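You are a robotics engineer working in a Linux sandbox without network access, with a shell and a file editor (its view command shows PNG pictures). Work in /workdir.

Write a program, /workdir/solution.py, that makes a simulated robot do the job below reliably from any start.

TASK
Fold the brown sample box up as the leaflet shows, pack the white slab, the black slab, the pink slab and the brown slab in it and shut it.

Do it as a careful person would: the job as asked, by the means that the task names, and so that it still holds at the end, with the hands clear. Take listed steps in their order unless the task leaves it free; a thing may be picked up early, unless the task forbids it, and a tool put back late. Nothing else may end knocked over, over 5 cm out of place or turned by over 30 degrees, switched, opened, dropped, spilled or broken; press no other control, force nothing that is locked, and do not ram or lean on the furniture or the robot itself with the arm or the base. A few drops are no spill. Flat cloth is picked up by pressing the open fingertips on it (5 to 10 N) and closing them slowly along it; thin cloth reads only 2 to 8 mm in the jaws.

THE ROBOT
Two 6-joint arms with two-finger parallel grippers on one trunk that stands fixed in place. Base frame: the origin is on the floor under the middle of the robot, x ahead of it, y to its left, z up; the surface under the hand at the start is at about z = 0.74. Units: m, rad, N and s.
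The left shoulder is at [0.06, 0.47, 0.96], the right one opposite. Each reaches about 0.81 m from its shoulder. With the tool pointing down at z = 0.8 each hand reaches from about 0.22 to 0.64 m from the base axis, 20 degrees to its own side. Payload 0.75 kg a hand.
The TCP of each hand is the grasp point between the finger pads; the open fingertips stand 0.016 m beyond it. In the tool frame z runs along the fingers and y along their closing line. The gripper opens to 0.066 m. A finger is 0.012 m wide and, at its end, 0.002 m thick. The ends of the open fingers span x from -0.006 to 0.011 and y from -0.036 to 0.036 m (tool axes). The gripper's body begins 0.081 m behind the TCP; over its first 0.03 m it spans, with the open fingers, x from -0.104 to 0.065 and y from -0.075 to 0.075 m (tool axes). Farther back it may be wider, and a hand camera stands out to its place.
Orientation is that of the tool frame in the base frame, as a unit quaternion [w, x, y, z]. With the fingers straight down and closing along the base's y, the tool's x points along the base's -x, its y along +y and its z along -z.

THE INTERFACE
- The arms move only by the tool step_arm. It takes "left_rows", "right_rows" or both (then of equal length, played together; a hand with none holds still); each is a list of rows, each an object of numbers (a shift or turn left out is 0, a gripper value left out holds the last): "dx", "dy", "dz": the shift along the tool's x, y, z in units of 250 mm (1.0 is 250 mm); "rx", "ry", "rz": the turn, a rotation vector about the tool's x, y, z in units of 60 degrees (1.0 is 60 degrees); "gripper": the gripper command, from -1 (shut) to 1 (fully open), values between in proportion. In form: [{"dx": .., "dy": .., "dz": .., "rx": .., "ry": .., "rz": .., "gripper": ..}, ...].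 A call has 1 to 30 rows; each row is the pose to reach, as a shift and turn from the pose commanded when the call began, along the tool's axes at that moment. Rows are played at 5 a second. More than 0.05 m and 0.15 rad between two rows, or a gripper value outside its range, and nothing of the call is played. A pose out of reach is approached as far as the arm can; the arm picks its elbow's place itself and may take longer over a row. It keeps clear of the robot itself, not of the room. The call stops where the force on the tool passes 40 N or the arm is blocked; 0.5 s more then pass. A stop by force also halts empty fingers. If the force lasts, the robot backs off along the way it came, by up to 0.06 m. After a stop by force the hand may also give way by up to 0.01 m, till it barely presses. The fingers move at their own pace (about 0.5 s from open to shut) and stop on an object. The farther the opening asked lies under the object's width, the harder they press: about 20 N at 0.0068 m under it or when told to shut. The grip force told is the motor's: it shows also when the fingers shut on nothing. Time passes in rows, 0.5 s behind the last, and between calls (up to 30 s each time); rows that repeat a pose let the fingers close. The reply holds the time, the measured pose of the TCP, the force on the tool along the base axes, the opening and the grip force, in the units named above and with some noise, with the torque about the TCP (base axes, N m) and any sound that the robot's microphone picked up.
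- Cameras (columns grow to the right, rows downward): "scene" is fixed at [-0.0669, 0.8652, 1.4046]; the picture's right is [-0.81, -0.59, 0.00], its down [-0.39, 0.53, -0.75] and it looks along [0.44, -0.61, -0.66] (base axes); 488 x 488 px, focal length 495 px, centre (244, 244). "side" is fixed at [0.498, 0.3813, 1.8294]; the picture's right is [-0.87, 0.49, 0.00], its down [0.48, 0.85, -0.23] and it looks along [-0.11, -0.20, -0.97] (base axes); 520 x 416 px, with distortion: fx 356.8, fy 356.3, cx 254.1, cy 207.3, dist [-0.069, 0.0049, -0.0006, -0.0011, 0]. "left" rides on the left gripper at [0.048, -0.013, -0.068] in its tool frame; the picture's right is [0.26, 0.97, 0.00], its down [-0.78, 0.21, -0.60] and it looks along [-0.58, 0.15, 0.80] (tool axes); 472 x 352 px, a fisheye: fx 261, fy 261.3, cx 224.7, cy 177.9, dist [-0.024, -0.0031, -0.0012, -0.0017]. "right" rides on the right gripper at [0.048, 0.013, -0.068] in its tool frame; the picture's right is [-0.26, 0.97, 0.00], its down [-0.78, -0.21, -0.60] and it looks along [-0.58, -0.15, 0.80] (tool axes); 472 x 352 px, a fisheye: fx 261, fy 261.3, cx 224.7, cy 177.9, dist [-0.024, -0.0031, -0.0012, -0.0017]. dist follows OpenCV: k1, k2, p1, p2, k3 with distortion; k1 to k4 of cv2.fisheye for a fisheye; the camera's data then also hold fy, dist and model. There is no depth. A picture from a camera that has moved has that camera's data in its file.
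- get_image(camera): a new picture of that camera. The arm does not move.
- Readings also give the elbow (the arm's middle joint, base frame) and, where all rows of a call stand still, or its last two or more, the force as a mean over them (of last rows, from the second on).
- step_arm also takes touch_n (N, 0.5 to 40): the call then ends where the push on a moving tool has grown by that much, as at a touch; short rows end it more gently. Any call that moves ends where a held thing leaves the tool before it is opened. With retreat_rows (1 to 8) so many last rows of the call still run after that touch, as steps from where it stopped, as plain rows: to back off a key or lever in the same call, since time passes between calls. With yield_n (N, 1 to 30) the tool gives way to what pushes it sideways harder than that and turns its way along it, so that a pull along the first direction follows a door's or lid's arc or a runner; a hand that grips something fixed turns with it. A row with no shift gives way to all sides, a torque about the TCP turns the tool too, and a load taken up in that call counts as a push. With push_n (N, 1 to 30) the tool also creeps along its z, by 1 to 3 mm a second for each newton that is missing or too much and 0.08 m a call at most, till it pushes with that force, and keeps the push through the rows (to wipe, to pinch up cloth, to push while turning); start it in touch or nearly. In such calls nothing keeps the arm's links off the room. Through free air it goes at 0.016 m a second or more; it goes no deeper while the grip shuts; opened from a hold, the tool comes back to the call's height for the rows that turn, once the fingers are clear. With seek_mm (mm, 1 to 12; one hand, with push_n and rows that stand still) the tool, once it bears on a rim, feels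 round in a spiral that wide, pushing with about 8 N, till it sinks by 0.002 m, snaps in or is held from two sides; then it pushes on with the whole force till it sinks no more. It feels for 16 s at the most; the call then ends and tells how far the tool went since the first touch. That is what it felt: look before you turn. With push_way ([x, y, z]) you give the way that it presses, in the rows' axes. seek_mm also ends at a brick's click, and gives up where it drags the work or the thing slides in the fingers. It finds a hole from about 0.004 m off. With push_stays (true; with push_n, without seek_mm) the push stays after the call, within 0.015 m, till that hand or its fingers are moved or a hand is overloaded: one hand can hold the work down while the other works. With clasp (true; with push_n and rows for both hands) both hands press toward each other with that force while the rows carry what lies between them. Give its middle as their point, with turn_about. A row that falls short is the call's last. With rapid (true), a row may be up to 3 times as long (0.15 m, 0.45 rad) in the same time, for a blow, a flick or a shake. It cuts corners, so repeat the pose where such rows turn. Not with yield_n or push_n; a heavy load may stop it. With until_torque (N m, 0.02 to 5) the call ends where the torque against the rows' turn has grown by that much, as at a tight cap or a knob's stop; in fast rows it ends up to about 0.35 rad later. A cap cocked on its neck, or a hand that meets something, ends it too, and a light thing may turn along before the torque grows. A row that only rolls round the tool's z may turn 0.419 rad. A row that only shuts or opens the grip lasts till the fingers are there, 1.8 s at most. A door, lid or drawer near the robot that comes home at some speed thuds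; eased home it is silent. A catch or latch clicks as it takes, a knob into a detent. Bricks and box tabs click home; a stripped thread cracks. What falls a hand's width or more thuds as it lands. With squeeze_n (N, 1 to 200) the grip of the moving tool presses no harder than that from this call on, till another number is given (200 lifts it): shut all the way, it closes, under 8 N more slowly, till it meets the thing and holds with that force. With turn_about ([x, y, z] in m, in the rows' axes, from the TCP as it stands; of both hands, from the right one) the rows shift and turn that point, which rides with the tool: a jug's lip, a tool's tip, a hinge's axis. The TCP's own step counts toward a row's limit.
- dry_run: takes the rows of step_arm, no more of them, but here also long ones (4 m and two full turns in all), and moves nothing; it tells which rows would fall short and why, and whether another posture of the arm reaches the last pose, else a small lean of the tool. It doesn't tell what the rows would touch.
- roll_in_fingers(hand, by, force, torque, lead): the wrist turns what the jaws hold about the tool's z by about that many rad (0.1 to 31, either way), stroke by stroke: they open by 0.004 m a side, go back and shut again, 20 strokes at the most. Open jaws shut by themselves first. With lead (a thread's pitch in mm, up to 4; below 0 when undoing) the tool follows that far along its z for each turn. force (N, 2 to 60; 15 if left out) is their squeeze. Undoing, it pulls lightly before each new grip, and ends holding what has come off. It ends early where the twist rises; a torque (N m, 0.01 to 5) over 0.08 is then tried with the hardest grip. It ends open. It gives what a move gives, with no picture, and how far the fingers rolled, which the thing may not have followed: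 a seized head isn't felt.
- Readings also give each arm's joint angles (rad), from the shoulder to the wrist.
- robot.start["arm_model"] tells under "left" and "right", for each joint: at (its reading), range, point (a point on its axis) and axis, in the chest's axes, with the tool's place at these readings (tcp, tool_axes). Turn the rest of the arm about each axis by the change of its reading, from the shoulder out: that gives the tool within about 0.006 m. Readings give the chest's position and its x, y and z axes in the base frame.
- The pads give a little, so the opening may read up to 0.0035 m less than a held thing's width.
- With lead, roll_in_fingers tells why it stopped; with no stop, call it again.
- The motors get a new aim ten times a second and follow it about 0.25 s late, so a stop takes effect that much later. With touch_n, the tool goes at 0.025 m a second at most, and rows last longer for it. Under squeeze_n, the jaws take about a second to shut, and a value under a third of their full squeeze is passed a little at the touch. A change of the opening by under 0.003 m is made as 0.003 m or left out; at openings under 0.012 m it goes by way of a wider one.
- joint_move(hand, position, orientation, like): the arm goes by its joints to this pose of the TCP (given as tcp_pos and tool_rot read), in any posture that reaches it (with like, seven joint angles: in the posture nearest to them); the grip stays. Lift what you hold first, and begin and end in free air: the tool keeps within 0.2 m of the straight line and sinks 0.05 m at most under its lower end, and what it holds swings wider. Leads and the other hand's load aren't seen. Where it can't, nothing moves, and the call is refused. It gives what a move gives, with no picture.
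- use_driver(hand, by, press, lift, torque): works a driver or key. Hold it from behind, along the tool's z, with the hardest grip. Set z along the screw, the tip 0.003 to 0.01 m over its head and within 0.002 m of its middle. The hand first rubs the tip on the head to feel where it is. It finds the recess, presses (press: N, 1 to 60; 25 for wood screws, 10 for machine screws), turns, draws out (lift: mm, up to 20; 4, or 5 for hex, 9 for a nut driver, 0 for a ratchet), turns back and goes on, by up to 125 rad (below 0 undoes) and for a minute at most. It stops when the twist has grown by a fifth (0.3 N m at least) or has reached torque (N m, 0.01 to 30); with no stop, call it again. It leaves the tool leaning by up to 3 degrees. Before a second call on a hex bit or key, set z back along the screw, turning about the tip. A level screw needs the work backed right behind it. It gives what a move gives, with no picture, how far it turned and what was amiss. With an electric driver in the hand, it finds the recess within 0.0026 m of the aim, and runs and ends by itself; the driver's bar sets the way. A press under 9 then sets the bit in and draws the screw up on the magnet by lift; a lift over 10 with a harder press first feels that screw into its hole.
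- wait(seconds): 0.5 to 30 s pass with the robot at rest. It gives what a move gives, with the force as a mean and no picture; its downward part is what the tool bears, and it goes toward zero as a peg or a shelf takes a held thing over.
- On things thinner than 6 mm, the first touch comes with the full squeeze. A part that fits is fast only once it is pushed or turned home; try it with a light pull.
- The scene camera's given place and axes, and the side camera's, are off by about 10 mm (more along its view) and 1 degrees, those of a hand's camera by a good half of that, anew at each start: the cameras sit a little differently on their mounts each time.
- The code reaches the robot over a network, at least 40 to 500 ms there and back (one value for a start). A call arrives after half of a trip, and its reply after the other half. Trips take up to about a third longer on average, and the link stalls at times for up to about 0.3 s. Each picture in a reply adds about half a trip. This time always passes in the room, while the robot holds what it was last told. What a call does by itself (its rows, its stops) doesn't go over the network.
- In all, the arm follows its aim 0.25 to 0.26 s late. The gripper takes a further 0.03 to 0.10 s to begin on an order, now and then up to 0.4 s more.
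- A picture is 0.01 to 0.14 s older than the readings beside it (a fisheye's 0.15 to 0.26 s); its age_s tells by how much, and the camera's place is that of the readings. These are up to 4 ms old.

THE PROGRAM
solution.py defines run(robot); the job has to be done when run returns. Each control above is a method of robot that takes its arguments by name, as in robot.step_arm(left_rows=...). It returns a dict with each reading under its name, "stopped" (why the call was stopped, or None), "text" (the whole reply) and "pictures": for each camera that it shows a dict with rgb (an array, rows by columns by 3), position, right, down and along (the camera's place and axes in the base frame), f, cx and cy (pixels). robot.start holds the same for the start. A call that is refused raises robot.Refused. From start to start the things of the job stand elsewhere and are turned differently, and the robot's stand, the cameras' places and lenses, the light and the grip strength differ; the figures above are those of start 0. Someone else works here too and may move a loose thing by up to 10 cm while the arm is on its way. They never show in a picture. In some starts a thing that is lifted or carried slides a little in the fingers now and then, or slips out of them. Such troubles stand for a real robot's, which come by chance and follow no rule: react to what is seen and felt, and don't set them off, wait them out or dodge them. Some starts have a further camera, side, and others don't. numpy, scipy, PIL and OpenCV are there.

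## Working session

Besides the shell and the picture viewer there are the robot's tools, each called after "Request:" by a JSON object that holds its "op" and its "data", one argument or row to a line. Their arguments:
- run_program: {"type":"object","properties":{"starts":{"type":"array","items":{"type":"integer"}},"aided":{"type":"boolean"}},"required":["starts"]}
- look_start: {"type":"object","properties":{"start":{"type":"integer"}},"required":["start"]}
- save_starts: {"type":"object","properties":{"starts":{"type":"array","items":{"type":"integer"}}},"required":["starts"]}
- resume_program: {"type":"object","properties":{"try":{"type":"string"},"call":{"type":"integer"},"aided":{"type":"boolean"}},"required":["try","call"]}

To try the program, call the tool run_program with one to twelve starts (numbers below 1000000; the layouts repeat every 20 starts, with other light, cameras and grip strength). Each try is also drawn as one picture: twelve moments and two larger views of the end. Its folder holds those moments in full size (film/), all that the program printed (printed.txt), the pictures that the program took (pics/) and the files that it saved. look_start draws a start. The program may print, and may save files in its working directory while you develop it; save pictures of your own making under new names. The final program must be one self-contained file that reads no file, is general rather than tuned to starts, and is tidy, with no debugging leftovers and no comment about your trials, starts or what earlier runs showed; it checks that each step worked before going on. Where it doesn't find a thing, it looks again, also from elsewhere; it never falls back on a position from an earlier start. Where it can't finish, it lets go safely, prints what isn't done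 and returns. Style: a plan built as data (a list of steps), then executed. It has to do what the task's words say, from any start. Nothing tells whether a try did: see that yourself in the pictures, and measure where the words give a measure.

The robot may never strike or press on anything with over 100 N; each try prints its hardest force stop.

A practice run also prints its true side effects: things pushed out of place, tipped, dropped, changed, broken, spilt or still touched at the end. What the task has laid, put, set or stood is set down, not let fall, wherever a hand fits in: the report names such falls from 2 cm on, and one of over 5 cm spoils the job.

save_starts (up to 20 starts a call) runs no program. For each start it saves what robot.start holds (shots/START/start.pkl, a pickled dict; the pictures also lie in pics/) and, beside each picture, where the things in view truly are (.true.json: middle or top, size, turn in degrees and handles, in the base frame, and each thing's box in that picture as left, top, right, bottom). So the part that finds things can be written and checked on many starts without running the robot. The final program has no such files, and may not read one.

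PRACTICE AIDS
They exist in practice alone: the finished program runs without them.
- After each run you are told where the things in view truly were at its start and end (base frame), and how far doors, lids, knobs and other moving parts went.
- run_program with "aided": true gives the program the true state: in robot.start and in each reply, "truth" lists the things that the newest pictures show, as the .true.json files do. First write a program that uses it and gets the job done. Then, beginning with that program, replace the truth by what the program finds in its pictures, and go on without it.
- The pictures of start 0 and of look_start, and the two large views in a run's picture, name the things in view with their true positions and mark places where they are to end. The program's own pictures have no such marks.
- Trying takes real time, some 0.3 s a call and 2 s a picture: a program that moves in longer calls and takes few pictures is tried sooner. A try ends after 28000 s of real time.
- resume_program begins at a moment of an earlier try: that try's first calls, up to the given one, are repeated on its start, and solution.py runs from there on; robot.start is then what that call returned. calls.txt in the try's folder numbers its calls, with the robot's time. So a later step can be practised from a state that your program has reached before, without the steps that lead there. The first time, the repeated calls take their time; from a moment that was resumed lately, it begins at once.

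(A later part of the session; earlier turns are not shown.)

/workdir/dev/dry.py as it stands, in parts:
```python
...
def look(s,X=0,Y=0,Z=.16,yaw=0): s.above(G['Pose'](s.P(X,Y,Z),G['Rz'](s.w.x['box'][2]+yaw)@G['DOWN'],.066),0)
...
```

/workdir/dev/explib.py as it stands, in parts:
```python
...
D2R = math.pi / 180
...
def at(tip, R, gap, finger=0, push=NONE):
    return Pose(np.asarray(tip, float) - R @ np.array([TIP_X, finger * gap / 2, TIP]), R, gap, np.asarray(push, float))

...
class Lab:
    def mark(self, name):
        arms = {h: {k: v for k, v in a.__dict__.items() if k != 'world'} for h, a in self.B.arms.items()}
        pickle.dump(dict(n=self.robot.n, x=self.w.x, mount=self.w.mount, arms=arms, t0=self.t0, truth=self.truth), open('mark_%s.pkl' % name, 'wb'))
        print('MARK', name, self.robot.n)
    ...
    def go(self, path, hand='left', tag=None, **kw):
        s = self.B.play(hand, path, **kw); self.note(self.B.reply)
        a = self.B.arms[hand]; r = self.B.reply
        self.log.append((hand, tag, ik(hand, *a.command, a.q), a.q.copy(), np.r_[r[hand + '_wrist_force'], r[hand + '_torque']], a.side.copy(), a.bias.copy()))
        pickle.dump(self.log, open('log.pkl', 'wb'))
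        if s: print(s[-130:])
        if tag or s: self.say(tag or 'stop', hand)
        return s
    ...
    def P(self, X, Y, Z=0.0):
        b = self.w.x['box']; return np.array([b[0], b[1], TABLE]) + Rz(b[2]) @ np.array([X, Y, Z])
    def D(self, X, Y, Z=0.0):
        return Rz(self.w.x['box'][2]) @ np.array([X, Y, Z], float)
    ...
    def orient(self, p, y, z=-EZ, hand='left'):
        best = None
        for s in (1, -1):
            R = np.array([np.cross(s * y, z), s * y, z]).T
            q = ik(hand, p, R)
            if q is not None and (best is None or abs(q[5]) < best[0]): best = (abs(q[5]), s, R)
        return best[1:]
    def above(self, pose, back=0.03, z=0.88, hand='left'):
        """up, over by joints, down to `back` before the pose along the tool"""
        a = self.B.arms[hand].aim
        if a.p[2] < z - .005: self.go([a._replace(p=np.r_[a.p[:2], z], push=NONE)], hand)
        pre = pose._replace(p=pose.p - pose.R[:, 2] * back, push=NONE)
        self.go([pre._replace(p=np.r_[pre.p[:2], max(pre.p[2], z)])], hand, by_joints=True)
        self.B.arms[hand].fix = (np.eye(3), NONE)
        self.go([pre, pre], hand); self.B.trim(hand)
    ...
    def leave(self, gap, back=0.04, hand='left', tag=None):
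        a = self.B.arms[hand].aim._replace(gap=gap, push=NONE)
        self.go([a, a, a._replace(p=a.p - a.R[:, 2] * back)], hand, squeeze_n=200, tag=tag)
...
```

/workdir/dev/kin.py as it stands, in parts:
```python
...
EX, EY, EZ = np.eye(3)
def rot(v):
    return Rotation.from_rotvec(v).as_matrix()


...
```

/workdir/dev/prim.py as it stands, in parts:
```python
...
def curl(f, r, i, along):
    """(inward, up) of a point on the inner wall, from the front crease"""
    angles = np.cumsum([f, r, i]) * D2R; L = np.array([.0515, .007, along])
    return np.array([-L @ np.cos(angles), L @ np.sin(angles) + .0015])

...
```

```bash
cd /workdir/dev; cat explib.py prim.py exp.py b.py dry.py m.py t_cal.py
```

```text
import pickle
DOWN = np.diag([-1.0, 1.0, -1.0])
D2R = math.pi / 180
np.set_printoptions(linewidth=200, suppress=True, precision=1)
SHORT = {'left side': 'S-', 'right side': 'S+', 'left front ear': 'FE-', 'right front ear': 'FE+', 'left back ear': 'BE-', 'right back ear': 'BE+',
         'front wall': 'FW', 'wall top': 'WT', 'inner wall': 'IW', 'back wall': 'BW', 'lid': 'LID', 'lid flap': 'FLAP', 'left lid wing': 'W-', 'right lid wing': 'W+'}
TRUE = {'left side': 'side-', 'right side': 'side+', 'left front ear': 'front ear-', 'right front ear': 'front ear+', 'left back ear': 'back ear-', 'right back ear': 'back ear+',
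         'front wall': 'front', 'wall top': 'rim', 'inner wall': 'inner', 'back wall': 'back', 'lid': 'lid', 'lid flap': 'flap', 'left lid wing': 'wing-', 'right lid wing': 'wing+'}
def tstate(reply):
    T = {t['name']: t for t in reply.get('truth', [])}
    b = T.get('brown sample box')
    s = '' if b is None else 'box %d,%d,%d y%d t%d ' % (*(np.array(b['centre']) * 1000).round(), b['yaw'], b['tilt'])
    return s + ' '.join('%s=%d' % (v, T['brown sample box ' + k]['now']) for k, v in SHORT.items() if 'brown sample box ' + k in T and T['brown sample box ' + k]['now'] != 0)
def tplace(reply):
    b = [t for t in reply['truth'] if t['name'] == 'brown sample box'][0]
    return np.array([b['centre'][0], b['centre'][1], b['yaw'] * D2R])
def at(tip, R, gap, finger=0, push=NONE):
    return Pose(np.asarray(tip, float) - R @ np.array([TIP_X, finger * gap / 2, TIP]), R, gap, np.asarray(push, float))

class Counted:
    def __init__(self, robot): self.r, self.n, self.start, self.Refused = robot, 0, robot.start, robot.Refused
    def __getattr__(self, k):
        f = getattr(self.r, k)
        def call(*a, **kw):
            self.n += 1; return f(*a, **kw)
        return call

class Lab:
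    def mark(self, name):
        arms = {h: {k: v for k, v in a.__dict__.items() if k != 'world'} for h, a in self.B.arms.items()}
        pickle.dump(dict(n=self.robot.n, x=self.w.x, mount=self.w.mount, arms=arms, t0=self.t0, truth=self.truth), open('mark_%s.pkl' % name, 'wb'))
        print('MARK', name, self.robot.n)
    def restore(self):
        import base64
        d = pickle.loads(base64.b64decode(STATE))
        self.robot.n, self.w.x, self.w.mount, self.t0 = d['n'], d['x'], d['mount'], d['t0']
        self.truth = {**d['truth'], **self.truth}
        for h, a in self.B.arms.items(): a.__dict__.update(d['arms'][h])
    def __init__(self, robot):
        robot = Counted(robot)
        self.robot, self.w = robot, World()
        self.B = Body(robot, self.w); self.L = self.B.arms['left']; self.Rt = self.B.arms['right']
        self.truth = {}; self.log = []; self.saved = []
        self.note(robot.start)
        if STATE: self.restore()
    def note(self, r):
        self.truth.update({t['name']: t for t in r.get('truth', [])})
    def go(self, path, hand='left', tag=None, **kw):
        s = self.B.play(hand, path, **kw); self.note(self.B.reply)
        a = self.B.arms[hand]; r = self.B.reply
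        self.log.append((hand, tag, ik(hand, *a.command, a.q), a.q.copy(), np.r_[r[hand + '_wrist_force'], r[hand + '_torque']], a.side.copy(), a.bias.copy()))
        pickle.dump(self.log, open('log.pkl', 'wb'))
        if s: print(s[-130:])
        if tag or s: self.say(tag or 'stop', hand)
        return s
    def say(self, tag, hand='left'):
        a = self.B.arms[hand]; Rb = Rz(self.w.x['box'][2])
        print('%-8s e%s r%s F%s g%.1f/%.0f | %s' % (tag, (Rb.T @ (a.now.p - a.aim.p) * 1000).round().astype(int), (Rb.T @ rotvec(a.now.R @ a.aim.R.T) / D2R).round(1), (Rb.T @ a.force).round().astype(int), a.gap * 1000,
              self.B.reply[hand + '_grasp_force'], tstate({'truth': list(self.truth.values())})), re.findall(r'(?i)sound.*|heard.*|click.*', self.B.reply['text'])[:1] or '')
    def shot(self, name='left'):
        r = self.robot.get_image(camera=name); self.note(r)
        return View(name, r['pictures'][name], self.B.arms[name].q.copy() if name in HANDS else None)
    def P(self, X, Y, Z=0.0):
        b = self.w.x['box']; return np.array([b[0], b[1], TABLE]) + Rz(b[2]) @ np.array([X, Y, Z])
    def D(self, X, Y, Z=0.0):
        return Rz(self.w.x['box'][2]) @ np.array([X, Y, Z], float)
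    def calibrate(self):
        w, L = self.w, self.L
        v = View('scene', self.robot.start['pictures']['scene'])
        w.search([v], np.array([.39, .24, .1]), .2, .8, .01, .06)
        w.fit([v], {'box': (w.x['box'], [.05, .05, .1]), 'scene': (0, LENS_SPREAD)}, (6, 4, 3, 2))
        views, ms = [], []
        for X, Y, Z, yaw, lean in ((0, 0, .16, 0, (0, 0)), (0, -.08, .10, -1.2, (.35, 0)), (-.04, .08, .10, -1.9, (-.3, .2)), (0, .2, .10, -.6, (-.3, -.3)), (.02, 0, .09, .6, (0, -.4)), (-.06, -.03, .09, -.3, (.2, .3))):
            R = rot([lean[0], lean[1], 0]) @ Rz(yaw) @ DOWN
            self.go([Pose(self.P(X, Y, Z), R, OPEN)], step=0.035)
            v = self.shot(); p, R = pose_of(self.B.reply, 'left'); told = (R.T @ (v.told[0] - p), R.T @ v.told[1])
            ms.append(find_mount(v, told)[0]); views.append(v)
        w.mount['left'] = (np.median(ms, 0), told[1])
        w.search(views[:3], w.x['box'], .05, .15, .005, .03)
        q = w.fit(views, {'box': (w.x['box'].copy(), [.05, .05, .1]), 'left': (0, ARM_SPREAD)}, (24, 16, 12, 8, 5, 3, 2))
        print('calib q%.2f' % q, w.x['left'] * 1000, (w.x['box'] - tplace(self.robot.start)) * [1000, 1000, 57])
        self.views = views
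        self.t0 = tplace({'truth': list(self.truth.values())}), w.x['box'].copy()
    def relocate(self):
        """box from truth, in the left arm's gauge; creases from truth"""
        t = tplace({'truth': list(self.truth.values())}); t0, b0 = self.t0
        self.w.x['box'] = b0 + Rz(b0[2] - t0[2]) @ (t - t0)
        for k, n in TRUE.items():
            if 'brown sample box ' + k in self.truth: self.w.x[n] = np.array([self.truth['brown sample box ' + k]['now'] * D2R])
    def orient(self, p, y, z=-EZ, hand='left'):
        best = None
        for s in (1, -1):
            R = np.array([np.cross(s * y, z), s * y, z]).T
            q = ik(hand, p, R)
            if q is not None and (best is None or abs(q[5]) < best[0]): best = (abs(q[5]), s, R)
        return best[1:]
    def above(self, pose, back=0.03, z=0.88, hand='left'):
        """up, over by joints, down to `back` before the pose along the tool"""
        a = self.B.arms[hand].aim
        if a.p[2] < z - .005: self.go([a._replace(p=np.r_[a.p[:2], z], push=NONE)], hand)
        pre = pose._replace(p=pose.p - pose.R[:, 2] * back, push=NONE)
        self.go([pre._replace(p=np.r_[pre.p[:2], max(pre.p[2], z)])], hand, by_joints=True)
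        self.B.arms[hand].fix = (np.eye(3), NONE)
        self.go([pre, pre], hand); self.B.trim(hand)
    def hover(self, target, height=0.009, see=True, **kw):
        """comes to just above target() so that no joint turns back on the rest of the way"""
        L = self.L; pose = target()
        self.above(pose._replace(p=pose.p + EZ * .04), 0)
        q = L.solve(pose, L.aim_q)
        d = L.solve(pose._replace(p=pose.p + EZ * height), q) - q
        d = np.where(d < 0, -1, 1) * np.maximum(np.abs(d), [.006, .006, .006, .004, .006, .004])
        self.go([L.pose_at(q + d * k, pose.gap) for k in (3, 2)]); self.B.trim('left')
        self.go([L.pose_at(q + d, pose.gap)] * 2); self.B.trim('left', 1.0); L.aim_q = L.q.copy()
        if see: self.see(**kw)
    def leave(self, gap, back=0.04, hand='left', tag=None):
        a = self.B.arms[hand].aim._replace(gap=gap, push=NONE)
        self.go([a, a, a._replace(p=a.p - a.R[:, 2] * back)], hand, squeeze_n=200, tag=tag)
    def see(self, spread=(.003, .003, .02), creases={}, reaches=(8, 5, 3, 2), tag='see', search=None):
        w = self.w; v = self.shot(); before = {k: x.copy() for k, x in w.x.items()}
        if search: w.search([v], w.x['box'], *search)
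        q = w.fit([v], {'box': (w.x['box'].copy(), spread), **{k: (w.x[k].copy(), s) for k, s in creases.items()}}, reaches)
        c = w.camera(v, wobble=np.zeros(6))[0]; M = rot(v.wobble[3:])
        self.L.fix = (M, c + v.wobble[:3] - M @ c)
        mine = {k: x.copy() for k, x in w.x.items()}; self.relocate(); true = dict(w.x); w.x.update(mine)
        print('%s q%.2f moved%s err%s wob%s%s' % (tag, q, (mine['box'] - before['box']) * [1000, 1000, 57], (mine['box'] - true['box']) * [1000, 1000, 57], v.wobble[:3] * 1000, v.wobble[3:] / D2R),
              ' '.join('%s %.0f/%.0f' % (k, mine[k][0] / D2R, true[k][0] / D2R) for k in creases))
        self.saved.append((tag, v.lens, v.joints, before, mine, true, dict(w.mount)))
        pickle.dump(self.saved, open('views.pkl', 'wb'))
        return q
    def look(self, X=0, Y=0, Z=.16, yaw=0):
        self.above(Pose(self.P(X, Y, Z), Rz(self.w.x['box'][2] + yaw) @ DOWN, OPEN), 0)
        v = self.shot(); self.say('look'); before = {k: x.copy() for k, x in self.w.x.items()}; self.relocate()
        self.saved.append(('look', v.lens, v.joints, before, None, {k: x.copy() for k, x in self.w.x.items()}, dict(self.w.mount)))
        pickle.dump(self.saved, open('views.pkl', 'wb'))
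    def drag(self, goal, press=4):
        self.relocate()
        R = Rz(self.w.x['box'][2]) @ DOWN; F = -EZ * press
        c = self.P(0, 0.03, CARD)
        self.above(at(c, R, OPEN), 0.01)
        self.go([at(c, R, OPEN), at(c, R, OPEN, 0, F)], step=0.005)
        self.w.x['box'] = np.array(goal, float)
        self.go([at(self.P(0, .03, CARD), Rz(goal[2]) @ DOWN, OPEN, 0, F)], step=0.012, turn=0.06, tag='drag')
        self.leave(OPEN)
def swung(pose, point, axis, angle, **kw):
    M = rot(axis * angle)
    return pose._replace(p=point + M @ (pose.p - point), R=M @ pose.R, **kw)
def arc(pose, point, axis, a0, a1, shift=NONE, **kw):
    n = max(1, math.ceil(abs(a1 - a0) / 0.09))
    return [swung(pose, point, axis, a0 + (a1 - a0) * i / n, **kw)._replace() if shift is NONE else
            (lambda q: q._replace(p=q.p + shift * i / n))(swung(pose, point, axis, a0 + (a1 - a0) * i / n, **kw)) for i in range(1, n + 1)]

def earpinch(lab, sx, roll=40, sq=15, lean=0, lift=.006, turn=.11):
    g = 0.054
    def spot():
        out = lab.D(sx, 0); c = lab.P(sx * (0.0932 + g / 2), 0.122, 0.005 * abs(math.sin(lean)))
        return at(c, lab.orient(c, out, unit(lab.D(0, -math.sin(lean), -math.cos(lean))))[1], g)
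    lab.hover(spot)
    P = spot(); F = -EZ * 6; out = lab.D(sx, 0); s = np.sign(P.R[:, 1] @ out)
    lab.go([P, P._replace(push=F)], step=0.004, tag='seat')
    lab.go([P._replace(push=F, gap=0)] * 2, squeeze_n=sq, tag='close')
    if lab.L.gap < .03: lab.leave(0.03); return False
    h = lab.P(sx * .0915, .122, .0015)
    lab.go(arc(P._replace(gap=0), h, np.cross(out, EZ), 0, roll * D2R, EZ * lift), tag='roll')
    a = lab.L.aim; ok = lab.L.gap > .03
    if ok: lab.go([a._replace(gap=.05, p=a.p + a.R[:, 1] * s * .003)] * 2, squeeze_n=200)
    lab.leave(0.05 if ok else .01, tag='off'); return ok

def crease(lab, hinge, out0, width, th, e=85, top=138, d=.022, sq=200, press=3, dwell=0, flat_to=None, shift=NONE):
    out = lab.D(*out0); ax = np.cross(out, EZ); h = lab.P(*hinge, .0015)
    way = lambda t: rot(ax * t) @ out
    e = e * D2R; a = way(e); n = np.cross(a, ax)
    s, R = lab.orient(h + a * .03, n, -a)
    def pose(t, extra=0.0, inner=0.0):
        edge = h + way(t) * width
        g = min(OPEN, d * math.tan(e - t) + .003 / math.cos(e - t) + extra + inner)
        return at(edge - a * d + n * (extra + .0015 * math.cos(e - t)), R, g, s)
    P0 = pose(th, .006, .006)
    lab.above(P0, 0.03)
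    lab.go([P0], step=0.01)
    path = [pose(t) for t in np.linspace(th, e, 6)]
    P1 = path[-1]._replace(gap=0)
    lab.go(path + [P1, P1], step=0.01, squeeze_n=sq, tag='pinch')
    F = -EZ * press
    lab.go(arc(P1, h, ax, 0, top * D2R - e, shift, push=F), tag='fold')
    h = h + shift
    if dwell:
        lab.B.take(lab.robot.wait(seconds=dwell)); lab.note(lab.B.reply); lab.say('dwell')
    if not flat_to:
        lab.go(arc(lab.L.aim, h, ax, 0, -(top - 65) * D2R, push=NONE))
        lab.leave(0.03, tag='off'); return
    r = width - d
    def pressing(t, tilt, g, F):
        t = t * D2R
        return at(h + way(t) * r + np.cross(way(t), ax) * .0015, rot(ax * ((90 + tilt) * D2R - e)) @ R, g, s, -EZ * F)
    lab.go([pressing(top + 12, top - 92, .014, 5)._replace(gap=0)], step=.006, tag='lead')
    lab.go([pressing(top + 10, top - 95, .014, 6)] * 2, step=.006, tag='open')
    lab.go([pressing(top + 12, 30, .018, 8), pressing(165, 10, .028, 10)], step=.006, tag='transfer')
    lab.go([pressing(flat_to, -3, .034, 16)] * 2, step=.006, tag='flat')
    lab.go([pressing(160, 0, .034, 6), pressing(140, 0, .034, 3), pressing(115, 0, .034, 0), pressing(90, 0, .034, 0)], step=.01, tag='back')
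    lab.leave(0.034, tag='off')


def grasp_on(lab, name, spot, way, paths=lambda P: []):
    """pinch pose on a panel: spot and finger way in the flat blank; the flip that suits the wrist best"""
    R, t = lab.w.frames()[name]
    tip, z = R @ flat(spot) + t, R @ flat(way)
    best = None
    for s in (1, -1):
        P = at(tip, np.array([np.cross(s * R[:, 2], z), s * R[:, 2], z]).T, 0)
        qs = [ik('left', p.p, p.R) for p in [P] + paths(P)]
        if all(q is not None for q in qs):
            roll = np.unwrap([q[5] + q[3] * math.cos(q[4]) for q in qs]); cost = np.abs(roll).max()
            if best is None or cost < best[0]: best = cost, P, s
    return best[1:]

def crease_of(lab, name):
    parent, point, out, _ = PANELS[name]
    R, t = lab.w.frames()[parent]
    return R @ flat(point) + t, R @ np.cross(flat(out), EZ)

def earfold(lab, sx, sy, end=158):
    name = ('back ear' if sy > 0 else 'front ear') + '+-'[sx < 0]
    h, ax = crease_of(lab, name); th = lab.w.x[name][0]
    P, s = grasp_on(lab, name, (sx * .124, sy * .133), (-sx, 0), lambda P: arc(P, h, ax, 0, end * D2R - th))
    lab.above(P._replace(gap=.025), 0.03)
    lab.go([P._replace(gap=.025)], step=0.01)
    lab.go([P, P, P], squeeze_n=200)
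    lab.go(arc(P, h, ax, 0, end * D2R - th), tag='fold')
    lab.go(arc(P, h, ax, end * D2R - th, 90 * D2R - th))
    lab.leave(0.02)

def carry_to(lab, goal):
    a = lab.L.aim; b = lab.w.x['box']; M = Rz(goal[2] - b[2])
    lab.go([a._replace(p=flat(goal) + M @ (a.p - flat(b)), R=M @ a.R, push=NONE)], step=.012, turn=.05, tag='carry')
    lab.w.x['box'] = np.array(goal, float)

def pitch(lab, sx, sy, angle=55, press=5, goal=None):
    name = ('back ear' if sy > 0 else 'front ear') + '+-'[sx < 0]
    h, ax = crease_of(lab, 'back' if sy > 0 else 'front')
    R, t = lab.w.frames()[name]
    way = (R.T @ -EZ)[:2]
    P, s = grasp_on(lab, name, (sx * .110, sy * .122), unit(way), lambda P: arc(P, h, ax, 0, -angle * D2R))
    lab.above(P._replace(gap=.025), 0.04)
    lab.go([P._replace(gap=.025)], step=0.01)
    lab.go([P, P, P], squeeze_n=200, tag='pinch')
    lab.go(arc(P, h, ax, 0, -angle * D2R, push=-EZ * press), tag='pitch')
    lab.go(arc(P, h, ax, -angle * D2R, 0), tag='back')
    if goal is not None: carry_to(lab, goal)
    lab.w.x['back' if sy > 0 else 'front'] = np.array([.55 * (angle - 13) * D2R])
    lab.leave(0.02)

def frontup(lab, e=42, top=97, X=0.0):
    width = .107; th = lab.w.x['front'][0]; e = e * D2R
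    out = lab.D(0, -1); ax = np.cross(out, EZ); h = lab.P(X, -.0965, .0015)
    way = lambda t: rot(ax * t) @ out
    a = way(e); n = np.cross(a, ax)
    s, R = lab.orient(h + a * .03, n, -a)
    edge0 = h + way(th) * width
    d = min(.068, (edge0[2] - TABLE - .008) / math.sin(e))
    def pose(t, extra=0.0, inner=0.0):
        edge = h + way(t) * width
        g = min(OPEN, d * math.tan(e - t) + .003 / math.cos(e - t) + extra + inner)
        return at(edge - a * d + n * (extra + .0015 * math.cos(e - t)), R, g, s)
    P0 = pose(th, .005, .010); print('d', d, P0.gap)
    lab.above(P0, d + .01)
    lab.go([P0], step=0.015, tag='in')
    path = [pose(t) for t in np.linspace(th, e, 6)]
    P1 = at(h + a * .043, R, 0)
    lab.go(path[:2] + [at(h + a * .043, R, .014), P1, P1, P1], step=0.006, squeeze_n=200, tag='pinch')
    lab.go(arc(P1, h, ax, 0, top * D2R - e, push=-EZ * 2), tag='fold')
    lab.go(arc(P1, h, ax, top * D2R - e, 48 * D2R - e))
    a = lab.L.aim._replace(gap=.02, push=NONE)
    lab.go([a, a, a._replace(p=a.p - a.R[:, 2] * .07)], tag='off')
    lab.w.x['front'] = np.array([45 * D2R])

def curl(f, r, i, along):
    """(inward, up) of a point on the inner wall, from the front crease"""
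    angles = np.cumsum([f, r, i]) * D2R; L = np.array([.0515, .007, along])
    return np.array([-L @ np.cos(angles), L @ np.sin(angles) + .0015])

def rollover(lab, X=-.0, r=.027):
    f0, r0, i0 = (lab.w.x[k][0] / D2R for k in ('front', 'rim', 'inner'))
    ax = lab.D(-1, 0)
    s, R0 = lab.orient(lab.P(X, -.1, .05), lab.D(0, -1))
    if R0[:, 0] @ lab.D(1, 0) * X < 0: print('camera side', R0[:, 0])
    def pose(state, lean, gap, finger=0, lift=0.0, F=0.0, along=r):
        u, z = curl(*state, along); phi = sum(state) * D2R
        u, z = u - .0015 * abs(finger) * math.sin(phi), z - .0015 * abs(finger) * math.cos(phi)
        return at(lab.P(X, -.0965 + u, z + lift), rot(ax * lean * D2R) @ R0, gap, s * finger, -EZ * F)
    keys = np.array([(f0, r0, i0), (88, max(r0, 8), max(i0, 25)), (90, 13, 60)])
    states = [a + (b - a) * t for a, b in zip(keys, keys[1:]) for t in np.linspace(0, 1, 8)]
    P0 = pose(states[0], sum(states[0]) - 90, .024)
    lab.above(P0, .035)
    lab.go([P0], step=.01)
    lab.go([P0._replace(gap=0)] * 3, squeeze_n=200, tag='pinch')
    lab.go([pose(st, sum(st) - 90, 0) for st in states[1:]], tag='curl')
    lab.go([pose((90, 14, 64), 70, .014, 1, F=4)] * 2)
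    lab.go([pose((90, 15, 72), 35, .028, 1, F=5), pose((90, 16, 88), -12, .032, 1, F=6)], tag='pivot')
    lab.go([pose((90, 16, 88), -12, .0, 1, F=6)], step=.003)
    lab.go([pose((90, 16, 88), 22, .0, -1, F=6, along=r + .003)], tag='swap')
    lab.go([pose((90, 16, 88), 22, .055, -1, F=6, along=r + .003)], step=.003, tag='wide')
    lab.go([pose((90, 30, 90), 5, .05, -1, F=8, along=r + .003)], step=.004, tag='down')
    lab.go([pose((90, 50, 90), 0, .04, -1, F=8, along=r + .003)], step=.004, tag='down')
    lab.shot('left'); lab.mark('v')
    P = at(lab.P(X, -.093, .020), R0, 0, 0, -EZ * 2)
    lab.go([pose((90, 70, 90), 0, .022, -1, F=5, along=r + .003)], step=.004, tag='squeeze')
    lab.go([P._replace(gap=.014), P, P, P], step=.004, tag='squeeze'); print(lab.B.reply['text'][-200:])
    lab.leave(.03, .05, tag='off')
def run(robot):
    lab = Lab(robot)
    rollover(lab); lab.look(0, -.02); lab.mark('h')
import sys,glob,base64,pickle,py_compile,os
# usage: b.py exp.py [run mark]
os.chdir('/workdir/dev')
src=''.join(open(n+'.py').read() for n in open('parts.txt').read().split())
state=None
if len(sys.argv)>2:
    f=sorted(glob.glob('../runs/*%s*/mark_%s.pkl'%(sys.argv[2],sys.argv[3])))[-1]
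    raw=open(f,'rb').read(); state=base64.b64encode(raw); print(f.split('/')[2],'call',pickle.loads(raw)['n'])
open('../solution.py','w').write(src+'\nSTATE = %r\n'%state+open(sys.argv[1]).read())
py_compile.compile('../solution.py',doraise=True)
# kinematic dry run of ../solution.py (built with a mark): checks reach and gripper-body clearances
import sys,pickle,numpy as np,os
os.chdir('/tmp')
G={}; exec(compile(open('/workdir/solution.py').read(),'solution.py','exec'),G)
start=pickle.load(open('/workdir/shots/11/start.pkl','rb'))
class R:
    Refused=Exception
    def __init__(s): s.start=start
    def wait(s,**k): return start
def play(self,hand,path,step=.025,turn=.11,by_joints=False,**o):
    arm=self.arms[hand]; plan=arm.plan(path,step,turn,by_joints)
    lo,xm,xM,reach,q4=9,9,0,0,9
    for row in plan:
        P=arm.pose_at(row.q,row.gap)
        c=np.array([[x,y,z] for x in(-.104,.065) for y in(-.075,.075) for z in(-.081,-.111)])@P.R.T+P.p
        lo=min(lo,c[:,2].min()-.74); xM=max(xM,c[:,0].max())
        if (c[:,2]<.86).any(): xm=min(xm,c[c[:,2]<.86,0].min())
        reach=max(reach,np.linalg.norm(P.p-P.R[:,2]*.1997-G['SHOULDER'][hand])); q4=min(q4,abs(row.q[4]))
    arm.aim_q,arm.grip,arm.push,arm.side,arm.command=plan[-1]; arm.q=arm.aim_q.copy(); arm.gap=arm.grip if arm.grip>0 else .045
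    self.info='rows %d low %d xmin %d xmax %d reach %d q4min %.2f q %s'%(len(plan),lo*1000,min(xm,.999)*1000,xM*1000,reach*1000,q4,np.degrees(arm.q).round().astype(int))
    if lo<.01 or xm<.19 or reach>.59 or len(plan)>45 or '-v' in sys.argv: print('   !',self.info)
G['Body'].play=play
L=G['Lab']
L.say=lambda s,tag,hand='left': print(tag,s.B.info)
L.shot=lambda s,*a,**k: None
L.see=lambda s,*a,**k: 1
L.relocate=lambda s: None
L.mark=lambda s,n: None
def look(s,X=0,Y=0,Z=.16,yaw=0): s.above(G['Pose'](s.P(X,Y,Z),G['Rz'](s.w.x['box'][2]+yaw)@G['DOWN'],.066),0)
L.look=look
G['run'](R())
import sys,glob,cv2,numpy as np,os
# usage: m.py run pattern [cols] [scale]
run=sys.argv[1]
if not os.path.isdir(run): run=sorted(glob.glob('/workdir/runs/*'+run+'*'))[-1]
fs=[]
for pat in sys.argv[2].split(','):
    fs+=sorted(glob.glob(f'{run}/pics/{pat}.png')) if not pat.startswith('film') else sorted(glob.glob(f'{run}/{pat}.png'))
cols=int(sys.argv[3]) if len(sys.argv)>3 else 3
W=int(sys.argv[4]) if len(sys.argv)>4 else 472
H=int(W*0.78)
ims=[]
for f in fs:
    im=cv2.imread(f); k=min(W/im.shape[1],H/im.shape[0]); im=cv2.resize(im,None,fx=k,fy=k,interpolation=cv2.INTER_CUBIC if k>1 else cv2.INTER_AREA)
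    im=(255*(im/255.)**0.8).astype(np.uint8)
    c=np.zeros((H,W,3),np.uint8); c[:im.shape[0],:im.shape[1]]=im[:H,:W]
    cv2.putText(c,os.path.basename(f)[:-4],(3,14),0,0.5,(0,255,255),1); ims.append(c)
while len(ims)%cols: ims.append(np.zeros((H,W,3),np.uint8))
cv2.imwrite('/workdir/pics/tmp.png',np.vstack([np.hstack(ims[i:i+cols]) for i in range(0,len(ims),cols)]))
print(len(fs))
from all import *
import pickle,time
np.set_printoptions(linewidth=200,suppress=True,precision=1)
def draw(w,v,k=2):
    im=cv2.resize(v.lens['rgb'],None,fx=k,fy=k,interpolation=cv2.INTER_CUBIC).copy()
    e=w.edges(v)
    for uv,u,kind in zip(e.uv,e.use,e.kind):
        if u: cv2.circle(im,(int(round((uv[0]+.5)*k-.5)),int(round((uv[1]+.5)*k-.5))),1,[(0,255,0),(0,255,255),(255,0,255)][kind],-1)
    return im[...,::-1]
if __name__=='__main__':
  for run in ('007_start4','007_start11'):
    truth,log=pickle.load(open(f'../runs/{run}/log.pkl','rb'))
    b=[t for t in truth if t['name']=='brown sample box'][0]; tb=np.r_[b['centre'][:2],np.radians(b['yaw'])]
    views=[View('left',d['pic'],joints_of(d['reply'],'left')) for d in log]
    ms=[]
    for v,d in list(zip(views,log))[:6]:
        p,R=pose_of(d['reply'],'left'); told=(R.T@(v.told[0]-p),R.T@v.told[1])
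        m,q=find_mount(v,told); ms.append(m); print(run,m*1000,q)
    for lo,n in ((0,6),(6,6),(12,6),(18,6),(0,30)):
        t=time.time()
        w=World(); w.mount['left']=(np.median(ms,0),told[1]); w.x['box']=tb+[.012,-.01,.02]
        V=views[lo:lo+n]
        for v in V: v.wobble=np.zeros(6)
        w.search(V[:3],w.x['box'],.04,.12,.005,.03)
        pri={'box':(w.x['box'].copy(),[.05,.05,.1]),'left':(0,ARM_SPREAD)}
        q=w.fit(V,pri,(24,16,12,8,5,3,2))
        print(lo,n,'q%.2f'%q,(w.x['box']-tb)*[1000,1000,57],w.x['left']*1000,'%.1fs'%(time.time()-t))
        if lo==0 and n==6: cv2.imwrite('../pics/tmp.png',np.vstack([np.hstack([draw(w,v,1) for v in V[i:i+3]]) for i in (0,3)]))
```

```bash
cd /workdir
ls runs/023_start11 runs/023_start11/pics runs/023_start11/film; cat runs/023_start11/printed.txt; python3 -c "
import cv2
im=cv2.imread('pics/leaf.png'); print(im.shape)
k=900/im.shape[1]; cv2.imwrite('pics/leaf_s.png',cv2.resize(im,None,fx=k,fy=k,interpolation=cv2.INTER_AREA))"
```

```text
runs/023_start11:
calls.txt
film
film.png
log.pkl
mark_h.pkl
mark_v.pkl
pics
printed.txt
solution.py
views.pkl

runs/023_start11/film:
00_373s.png
01_373s.png
02_394s.png
03_394s.png
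04_416s.png
05_416s.png
06_441s.png
07_441s.png
08_464s.png
09_464s.png
10_465s.png
11_465s.png

runs/023_start11/pics:
228_left.json
228_left.png
242_left.json
242_left.png
250_left.json
250_left.png
pinch    e[ 0  3 -3] r[0.5 0.2 0.1] F[  7 -10  -1] g1.8/33 | box 365,362,742 y-2 t0 S-=76 S+=77 FE-=81 FE+=81 BE-=82 BE+=82 FW=43 WT=1 IW=0 FLAP=0 W-=1 W+=1 
curl     e[2 3 2] r[ 0.9 -0.9  0.1] F[-9 -3  8] g1.8/33 | box 366,365,744 y-1 t1 S-=76 S+=77 FE-=94 FE+=94 BE-=82 BE+=82 FW=91 WT=13 IW=54 BW=1 FLAP=0 W-=1 W+=1 
pivot    e[3 1 5] r[-0.3 -0.9  0.6] F[-9  8 14] g31.8/0 | box 366,367,741 y-1 t0 S-=78 S+=78 FE-=89 FE+=89 BE-=82 BE+=82 FW=88 WT=15 IW=78 FLAP=0 W-=1 W+=1 
swap     e[1 3 0] r[ 1.1 -0.4 -0.6] F[ 2 -3  8] g0.0/26 | box 365,368,741 y-1 t0 S-=80 S+=80 FE-=92 FE+=92 BE-=82 BE+=82 FW=90 WT=15 IW=86 FLAP=0 W-=1 W+=1 
wide     e[-1  5 -2] r[ 1.2 -0.4 -0.8] F[-2  3 -6] g55.2/0 | box 364,368,741 y-1 t0 S-=80 S+=80 FE-=89 FE+=89 BE-=82 BE+=82 FW=88 WT=15 IW=90 FLAP=0 W-=1 W+=1 
down     e[0 5 0] r[ 0.8 -0.1 -0.2] F[-9  7  8] g49.2/0 | box 365,366,741 y-1 t0 S-=81 S+=81 FE-=89 FE+=89 BE-=82 BE+=82 FW=89 WT=16 IW=100 FLAP=0 W-=1 W+=1 
down     e[2 3 6] r[ 0.5 -0.3  0.4] F[-14  10  21] g40.0/2 | box 366,362,741 y-1 t0 S-=82 S+=82 FE-=89 FE+=89 BE-=82 BE+=82 FW=89 WT=18 IW=106 FLAP=0 W-=1 W+=1 
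MARK v 197
squeeze  e[2 1 7] r[ 0.1 -0.9 -0.1] F[-3 -1 23] g26.4/27 | box 366,357,741 y-1 t0 S-=84 S+=84 FE-=89 FE+=89 BE-=82 BE+=82 FW=89 WT=23 IW=114 FLAP=0 W-=1 W+=1 
squeeze  e[ 4 -3  9] r[-0.4 -1.1  0.1] F[-10   5  19] g13.6/32 | box 367,356,741 y-1 t0 S-=86 S+=86 FE-=89 FE+=89 BE-=82 BE+=82 FW=90 WT=42 IW=123 FLAP=0 W-=1 W+=1 
a turn about the tool's z of: [3.491, -2.443]
chest position: [-0.0, -0.0001, 0.9599]
chest axes: [[1.0, 0.0, 0.0003], [0.0, 1.0, 0.0001], [-0.0003, -0.0001, 1.0]]
stops so far: 1, the hardest at 40 N
off      e[1 0 0] r[ 0.5 -0.4 -0. ] F[-1  1 -9] g30.2/2 | box 365,348,774 y-1 t8 S-=87 S+=87 FE-=89 FE+=89 BE-=82 BE+=82 FW=87 WT=34 IW=108 BW=2 FLAP=0 W-=1 W+=1 
look     e[0 1 2] r[ 0.6 -0.4 -0. ] F[12 -6 -4] g65.6/0 | box 365,354,742 y-1 t0 S-=79 S+=83 FE-=81 FE+=82 BE-=82 BE+=82 FW=51 WT=21 IW=69 FLAP=0 W-=1 W+=1 
MARK h 204
(1400, 1800, 3)
```

View /workdir/pics/leaf_s.png

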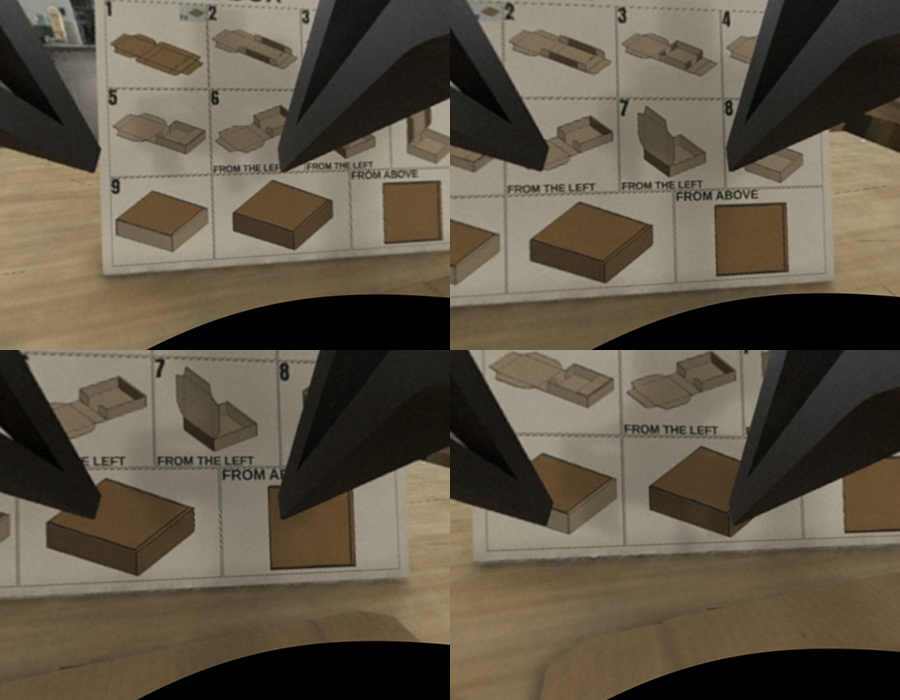

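```bash
cd /workdir/dev; cat > exp.py <<'E'
def curltest(lab, r, keys, X=0.0, press=0):
    f0, r0, i0 = (lab.w.x[k][0] / D2R for k in ('front', 'rim', 'inner'))
    ax = lab.D(-1, 0)
    s, R0 = lab.orient(lab.P(X, -.1, .05), lab.D(0, -1))
    def pose(state, gap, F=0.0):
        u, z = curl(*state, r)
        return at(lab.P(X, -.0965 + u, z), rot(ax * (sum(state) - 90) * D2R) @ R0, gap, 0, -EZ * F)
    keys = np.array([(f0, r0, i0)] + keys)
    P0 = pose(keys[0], .024)
    lab.above(P0, .06 - r)
    lab.go([P0], step=.01)
    lab.go([P0._replace(gap=0)] * 3, squeeze_n=200, tag='pinch')
    for a, b in zip(keys, keys[1:]):
        lab.go([pose(a + (b - a) * t, 0, press) for t in np.linspace(0, 1, 7)[1:]], tag='curl')
    lab.leave(.02, .06 - r, tag='off')

def run(robot):
    lab = Lab(robot)
    curltest(lab, .027, [(50, 15, 15), (55, 30, 30), (60, 45, 45), (48, 20, 20)], press=4); lab.look(0, -.02)
    curltest(lab, -.004, [(55, 60, 10), (60, 85, 5), (48, 45, 10)], press=6); lab.look(0, -.02)
    lab.mark('h')
E
python3 b.py exp.py 022 g && python3 dry.py
```

```text
022_start11 call 184
pinch rows 3 low 78 xmin 291 xmax 463 reach 507 q4min 1.61 q [-54  46  78  23  92 -59]
curl rows 6 low 93 xmin 291 xmax 465 reach 492 q4min 1.00 q [-43  23 105   7  57 -46]
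curl rows 8 low 131 xmin 999 xmax 467 reach 399 q4min 0.65 q [-23  14 125 -41  37   9]
curl rows 8 low 49 xmin 298 xmax 468 reach 328 q4min 0.66 q [ -3  29 130 -81  60  66]
curl rows 12 low 62 xmin 298 xmax 468 reach 394 q4min 0.64 q [-39  20 110   0  50 -39]
off rows 4 low 167 xmin 999 xmax 465 reach 402 q4min 0.87 q [-40  16 108   0  56 -39]
pinch rows 3 low 56 xmin 291 xmax 463 reach 491 q4min 1.51 q [-53  46  83  24  87 -60]
curl rows 18 low 66 xmin 291 xmax 467 reach 480 q4min 0.56 q [-19  21 127 -64  36  35]
curl rows 6 low 31 xmin 298 xmax 467 reach 317 q4min 0.68 q [ -7  32 129 -87  58  69]
curl rows 12 low 39 xmin 297 xmax 467 reach 356 q4min 0.56 q [-32  20 119 -21  34 -15]
off rows 6 low 120 xmin 999 xmax 466 reach 360 q4min 0.60 q [-30  11 118 -18  45 -17]
```

Request:
{"op": "resume_program", "data": {
  "try": "022_start11",
  "call": 184,
  "aided": true
}}

```text
start 11: the program ran to its end; ended at 472 s after 25 calls; force stops 0; side effects: none; picture: runs/024_start11/film.png
truly, at the start (base frame, m): brown sample box middle [0.375, 0.269, 0.741], turned 1.0 degrees; white slab middle [0.456, -0.212, 0.759], turned 10.0 degrees; brown sample box inside top [0.375, 0.271, 0.743], turned 1.0 degrees; black slab middle [0.545, -0.199, 0.759], turned 5.0 degrees; pink slab middle [0.441, -0.108, 0.759], turned 7.0 degrees; brown slab middle [0.53, -0.095, 0.759], turned 12.0 degrees; sample job board middle [0.493, -0.154, 0.744], turned 8.0 degrees; brown sample box inner wall middle [0.379, 0.09, 0.741], turned to 0.0 degrees (shut 90.0, open 0.0); brown sample box front wall middle [0.378, 0.147, 0.741], turned to -0.0 degrees (shut 90.0, open 0.0); brown sample box left side middle [0.257, 0.266, 0.741], turned to 0.0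 degrees (shut 90.0, open 0.0); brown sample box wall top middle [0.378, 0.118, 0.741], turned to -0.0 degrees (shut 90.0, open 0.0); brown sample box left front ear middle [0.261, 0.144, 0.741], turned to -0.0 degrees (shut 90.0, open 0.0); brown sample box right side middle [0.492, 0.272, 0.741], turned to 0.0 degrees (shut 90.0, open 0.0); brown sample box right front ear middle [0.495, 0.15, 0.741], turned to -0.0 degrees (shut 90.0, open 0.0); brown sample box back wall middle [0.371, 0.391, 0.741], turned to -0.0 degrees (shut 90.0, open 0.0); brown sample box left back ear middle [0.255, 0.388, 0.741], turned to 0.0 degrees (shut 90.0, open 0.0)
truly, at the end (base frame, m): brown sample box middle [0.361, 0.371, 0.742], turned -1.0 degrees; white slab middle [0.456, -0.212, 0.759], turned 10.0 degrees; brown sample box inside top [0.361, 0.373, 0.743], turned -1.0 degrees; black slab middle [0.545, -0.199, 0.759], turned 5.0 degrees; pink slab middle [0.441, -0.108, 0.759], turned 7.0 degrees; brown slab middle [0.53, -0.095, 0.759], turned 12.0 degrees; brown sample box inner wall middle [0.357, 0.24, 0.808], turned to 23.6 degrees (shut 90.0, open 0.0); brown sample box right front ear middle [0.427, 0.272, 0.773], turned to 81.0 degrees (shut 90.0, open 0.0); brown sample box wall top middle [0.357, 0.237, 0.78], turned to 32.1 degrees (shut 90.0, open 0.0); brown sample box left front ear middle [0.289, 0.274, 0.773], turned to 78.4 degrees (shut 90.0, open 0.0); brown sample box front wall middle [0.358, 0.256, 0.759], turned to 43.3 degrees (shut 90.0, open 0.0); brown sample box right side middle [0.458, 0.369, 0.767], turned to 77.6 degrees (shut 90.0, open 0.0); brown sample box left side middle [0.263, 0.374, 0.766], turned to 76.6 degrees (shut 90.0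, open 0.0); brown sample box right back ear middle [0.432, 0.466, 0.772], turned to 82.8 degrees (shut 90.0, open 0.0); brown sample box left back ear middle [0.293, 0.47, 0.773], turned to 82.5 degrees (shut 90.0, open 0.0); brown sample box back wall middle [0.364, 0.494, 0.741], turned to -0.0 degrees (shut 90.0, open 0.0)
truly, parts that move: brown sample box inner wall turns from 90 (shut) to 0 (open) degrees: 0 at the start, 0 to 65 on the way, 23.6 at the end; brown sample box front wall turns from 90 (shut) to 0 (open) degrees: -0 at the start, -0 to 69.5 on the way, 43.3 at the end; brown sample box left side turns from 90 (shut) to 0 (open) degrees: 0 at the start, 0 to 76.7 on the way, 76.6 at the end; brown sample box wall top turns from 90 (shut) to 0 (open) degrees: -0 at the start, -0 to 63.9 on the way, 32.1 at the end; brown sample box left front ear turns from 90 (shut) to 0 (open) degrees: -0 at the start, -0 to 83.4 on the way, 78.4 at the end; brown sample box right side turns from 90 (shut) to 0 (open) degrees: 0 at the start, 0 to 77.6 on the way, 77.6 at the end; brown sample box right front ear turns from 90 (shut) to 0 (open) degrees: -0 at the start, -0 to 83.9 on the way, 81 at the end; brown sample box back wall turns from 90 (shut) to 0 (open) degrees: -0 at the start, -0 to 0.1 on the way, -0 at the end
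pinch    e[-1  3 -4] r[ 0.4  0.2 -0. ] F[ 10 -15  -1] g1.8/33 | box 366,362,742 y-2 t0 S-=76 S+=77 FE-=81 FE+=81 BE-=82 BE+=82 FW=43 WT=1 IW=0 FLAP=0 W-=1 W+=1 
curl     e[-2  3 -3] r[ 1.1  0.4 -0. ] F[ 11 -10  -2] g1.8/33 | box 364,361,742 y-2 t0 S-=76 S+=77 FE-=81 FE+=81 BE-=82 BE+=82 FW=54 WT=11 IW=12 FLAP=0 W-=1 W+=1 
curl     e[-2  2 -1] r[ 1.  -0.3 -0.5] F[10 -5  0] g1.8/33 | box 364,360,742 y-2 t0 S-=76 S+=77 FE-=81 FE+=82 BE-=82 BE+=82 FW=63 WT=14 IW=34 FLAP=0 W-=1 W+=1 
curl     e[-2  1  1] r[ 1.2 -0.9 -0.8] F[-12  -2  13] g1.8/33 | box 364,361,742 y-2 t0 S-=76 S+=77 FE-=83 FE+=83 BE-=82 BE+=82 FW=69 WT=14 IW=65 FLAP=0 W-=1 W+=1 
curl     e[-1  3 -2] r[0.5 0.  0.2] F[-9  9  1] g1.8/33 | box 362,364,742 y-1 t0 S-=76 S+=77 FE-=81 FE+=81 BE-=82 BE+=82 FW=51 WT=2 IW=33 BW=0 FLAP=0 W-=1 W+=1 
off      e[ 0  2 -1] r[ 0.6 -0.3  0.2] F[ 0  1 -9] g19.8/0 | box 362,365,742 y-2 t0 S-=76 S+=77 FE-=81 FE+=81 BE-=82 BE+=82 FW=43 WT=1 IW=31 FLAP=0 W-=1 W+=1 
look     e[-2  2  1] r[ 0.4 -0.6  0.2] F[11 -6 -1] g65.8/0 | box 362,365,742 y-2 t0 S-=76 S+=77 FE-=81 FE+=81 BE-=82 BE+=82 FW=43 WT=1 IW=31 FLAP=0 W-=1 W+=1 
pinch    e[ 0  2 -1] r[-0.1  0.2  0. ] F[ 4 -7  6] g3.4/32 | box 362,365,742 y-2 t0 S-=76 S+=77 FE-=81 FE+=81 BE-=82 BE+=82 FW=42 WT=10 IW=31 FLAP=0 W-=1 W+=1 
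curl     e[-1  1 -1] r[ 1.1 -0.6 -0.7] F[ 1 -4 10] g3.4/33 | box 363,366,741 y-2 t0 S-=76 S+=77 FE-=81 FE+=81 BE-=82 BE+=82 FW=55 WT=41 IW=34 FLAP=0 W-=1 W+=1 
curl     e[ 0  1 -1] r[ 1.2 -1.  -0.6] F[-11  -4  16] g3.4/32 | box 363,367,742 y-2 t0 S-=76 S+=77 FE-=81 FE+=81 BE-=82 BE+=82 FW=58 WT=63 IW=31 FLAP=0 W-=1 W+=1 
curl     e[-1  5 -4] r[ 0.6  0.5 -0.1] F[-10   6   4] g2.6/33 | box 361,371,742 y-1 t0 S-=76 S+=77 FE-=78 FE+=81 BE-=82 BE+=82 FW=43 WT=42 IW=22 FLAP=0 W-=1 W+=1 
off      e[0 0 0] r[ 0.3 -0.3 -0. ] F[-1  0 -8] g19.6/0 | box 361,371,742 y-1 t0 S-=76 S+=77 FE-=78 FE+=81 BE-=82 BE+=82 FW=43 WT=32 IW=23 FLAP=0 W-=1 W+=1 
look     e[-1  2  1] r[-0.1 -0.3  0.2] F[11 -6 -3] g66.0/0 | box 361,371,742 y-1 t0 S-=76 S+=77 FE-=78 FE+=81 BE-=82 BE+=82 FW=43 WT=32 IW=23 FLAP=0 W-=1 W+=1 
MARK h 209
```

```bash
cd /workdir/dev
cat >> prim.py <<'E'

def rimover(lab, X=0.0, r=-.0045, top=(70, 92, 0), press=6):
    f0, r0, i0 = (lab.w.x[k][0] / D2R for k in ('front', 'rim', 'inner'))
    ax = lab.D(-1, 0)
    s, R0 = lab.orient(lab.P(X, -.1, .05), lab.D(0, -1))
    def pose(state, gap, F=0.0):
        u, z = curl(*state, r)
        return at(lab.P(X, -.0965 + u, z), rot(ax * (sum(state) - 90) * D2R) @ R0, gap, 0, -EZ * F)
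    keys = np.array([(f0, r0, i0), (65, 30, 0), top, (48, 46, 2)])
    P0 = pose(keys[0], .020)
    lab.above(P0, .065)
    lab.go([P0], step=.01)
    lab.go([P0._replace(gap=0)] * 3, squeeze_n=200, tag='pinch')
    for a, b, F in zip(keys, keys[1:], (press, press, 0)):
        lab.go([pose(a + (b - a) * t, 0, F) for t in np.linspace(0, 1, 7)[1:]], tag='rim')
    lab.leave(.02, .065, tag='off')

def rollover(lab, X=-.0, r=.027):
    f0, r0, i0 = (lab.w.x[k][0] / D2R for k in ('front', 'rim', 'inner'))
    ax = lab.D(-1, 0)
    s, R0 = lab.orient(lab.P(X, -.1, .05), lab.D(0, -1))
    def pose(state, lean, gap, finger=0, lift=0.0, F=0.0, along=r):
        u, z = curl(*state, along); phi = sum(state) * D2R
        u, z = u - .0015 * abs(finger) * math.sin(phi), z - .0015 * abs(finger) * math.cos(phi)
        return at(lab.P(X, -.0965 + u, z + lift), rot(ax * lean * D2R) @ R0, gap, s * finger, -EZ * F)
    keys = np.array([(f0, r0, i0), (82, 72, 9)])
    states = [a + (b - a) * t for a, b in zip(keys, keys[1:]) for t in np.linspace(0, 1, 12)]
    P0 = pose(states[0], sum(states[0]) - 90, .024)
    lab.above(P0, .035)
    lab.go([P0], step=.01)
    lab.go([P0._replace(gap=0)] * 3, squeeze_n=200, tag='pinch')
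    lab.go([pose(st, sum(st) - 90, 0) for st in states[1:]], tag='curl')
    lab.go([pose((85, 74, 9), 70, .014, 1, F=4)] * 2, tag='open')
    lab.go([pose((88, 79, 10), 35, .028, 1, F=5), pose((90, 86, 16), -12, .032, 1, F=6)], tag='pivot')
    lab.go([pose((90, 86, 16), -12, .0, 1, F=6)], step=.003)
    lab.go([pose((90, 86, 16), 22, .0, -1, F=6, along=r + .003)], tag='swap')
    lab.go([pose((90, 86, 16), 22, .055, -1, F=6, along=r + .003)], step=.003, tag='wide')
    lab.go([pose((90, 88, 32), 5, .05, -1, F=8, along=r + .003)], step=.004, tag='down')
    lab.go([pose((90, 88, 52), 0, .04, -1, F=8, along=r + .003)], step=.004, tag='down')
    lab.mark('v')
    P = at(lab.P(X, -.093, .020), R0, 0, 0, -EZ * 2)
    lab.go([pose((90, 88, 72), 0, .024, -1, F=5, along=r + .003)], step=.004, tag='squeeze')
    lab.go([P._replace(gap=.014), P, P, P], step=.004, tag='squeeze')
    lab.leave(.04, .05, tag='off')
E
cat > exp.py <<'E'
def run(robot):
    lab = Lab(robot)
    rimover(lab); lab.look(0, -.02); lab.mark('r')
    rollover(lab); lab.look(0, -.02); lab.mark('h')
E
python3 b.py exp.py 022 g && python3 dry.py | grep -c '!'
```

```text
022_start11 call 184
1
```

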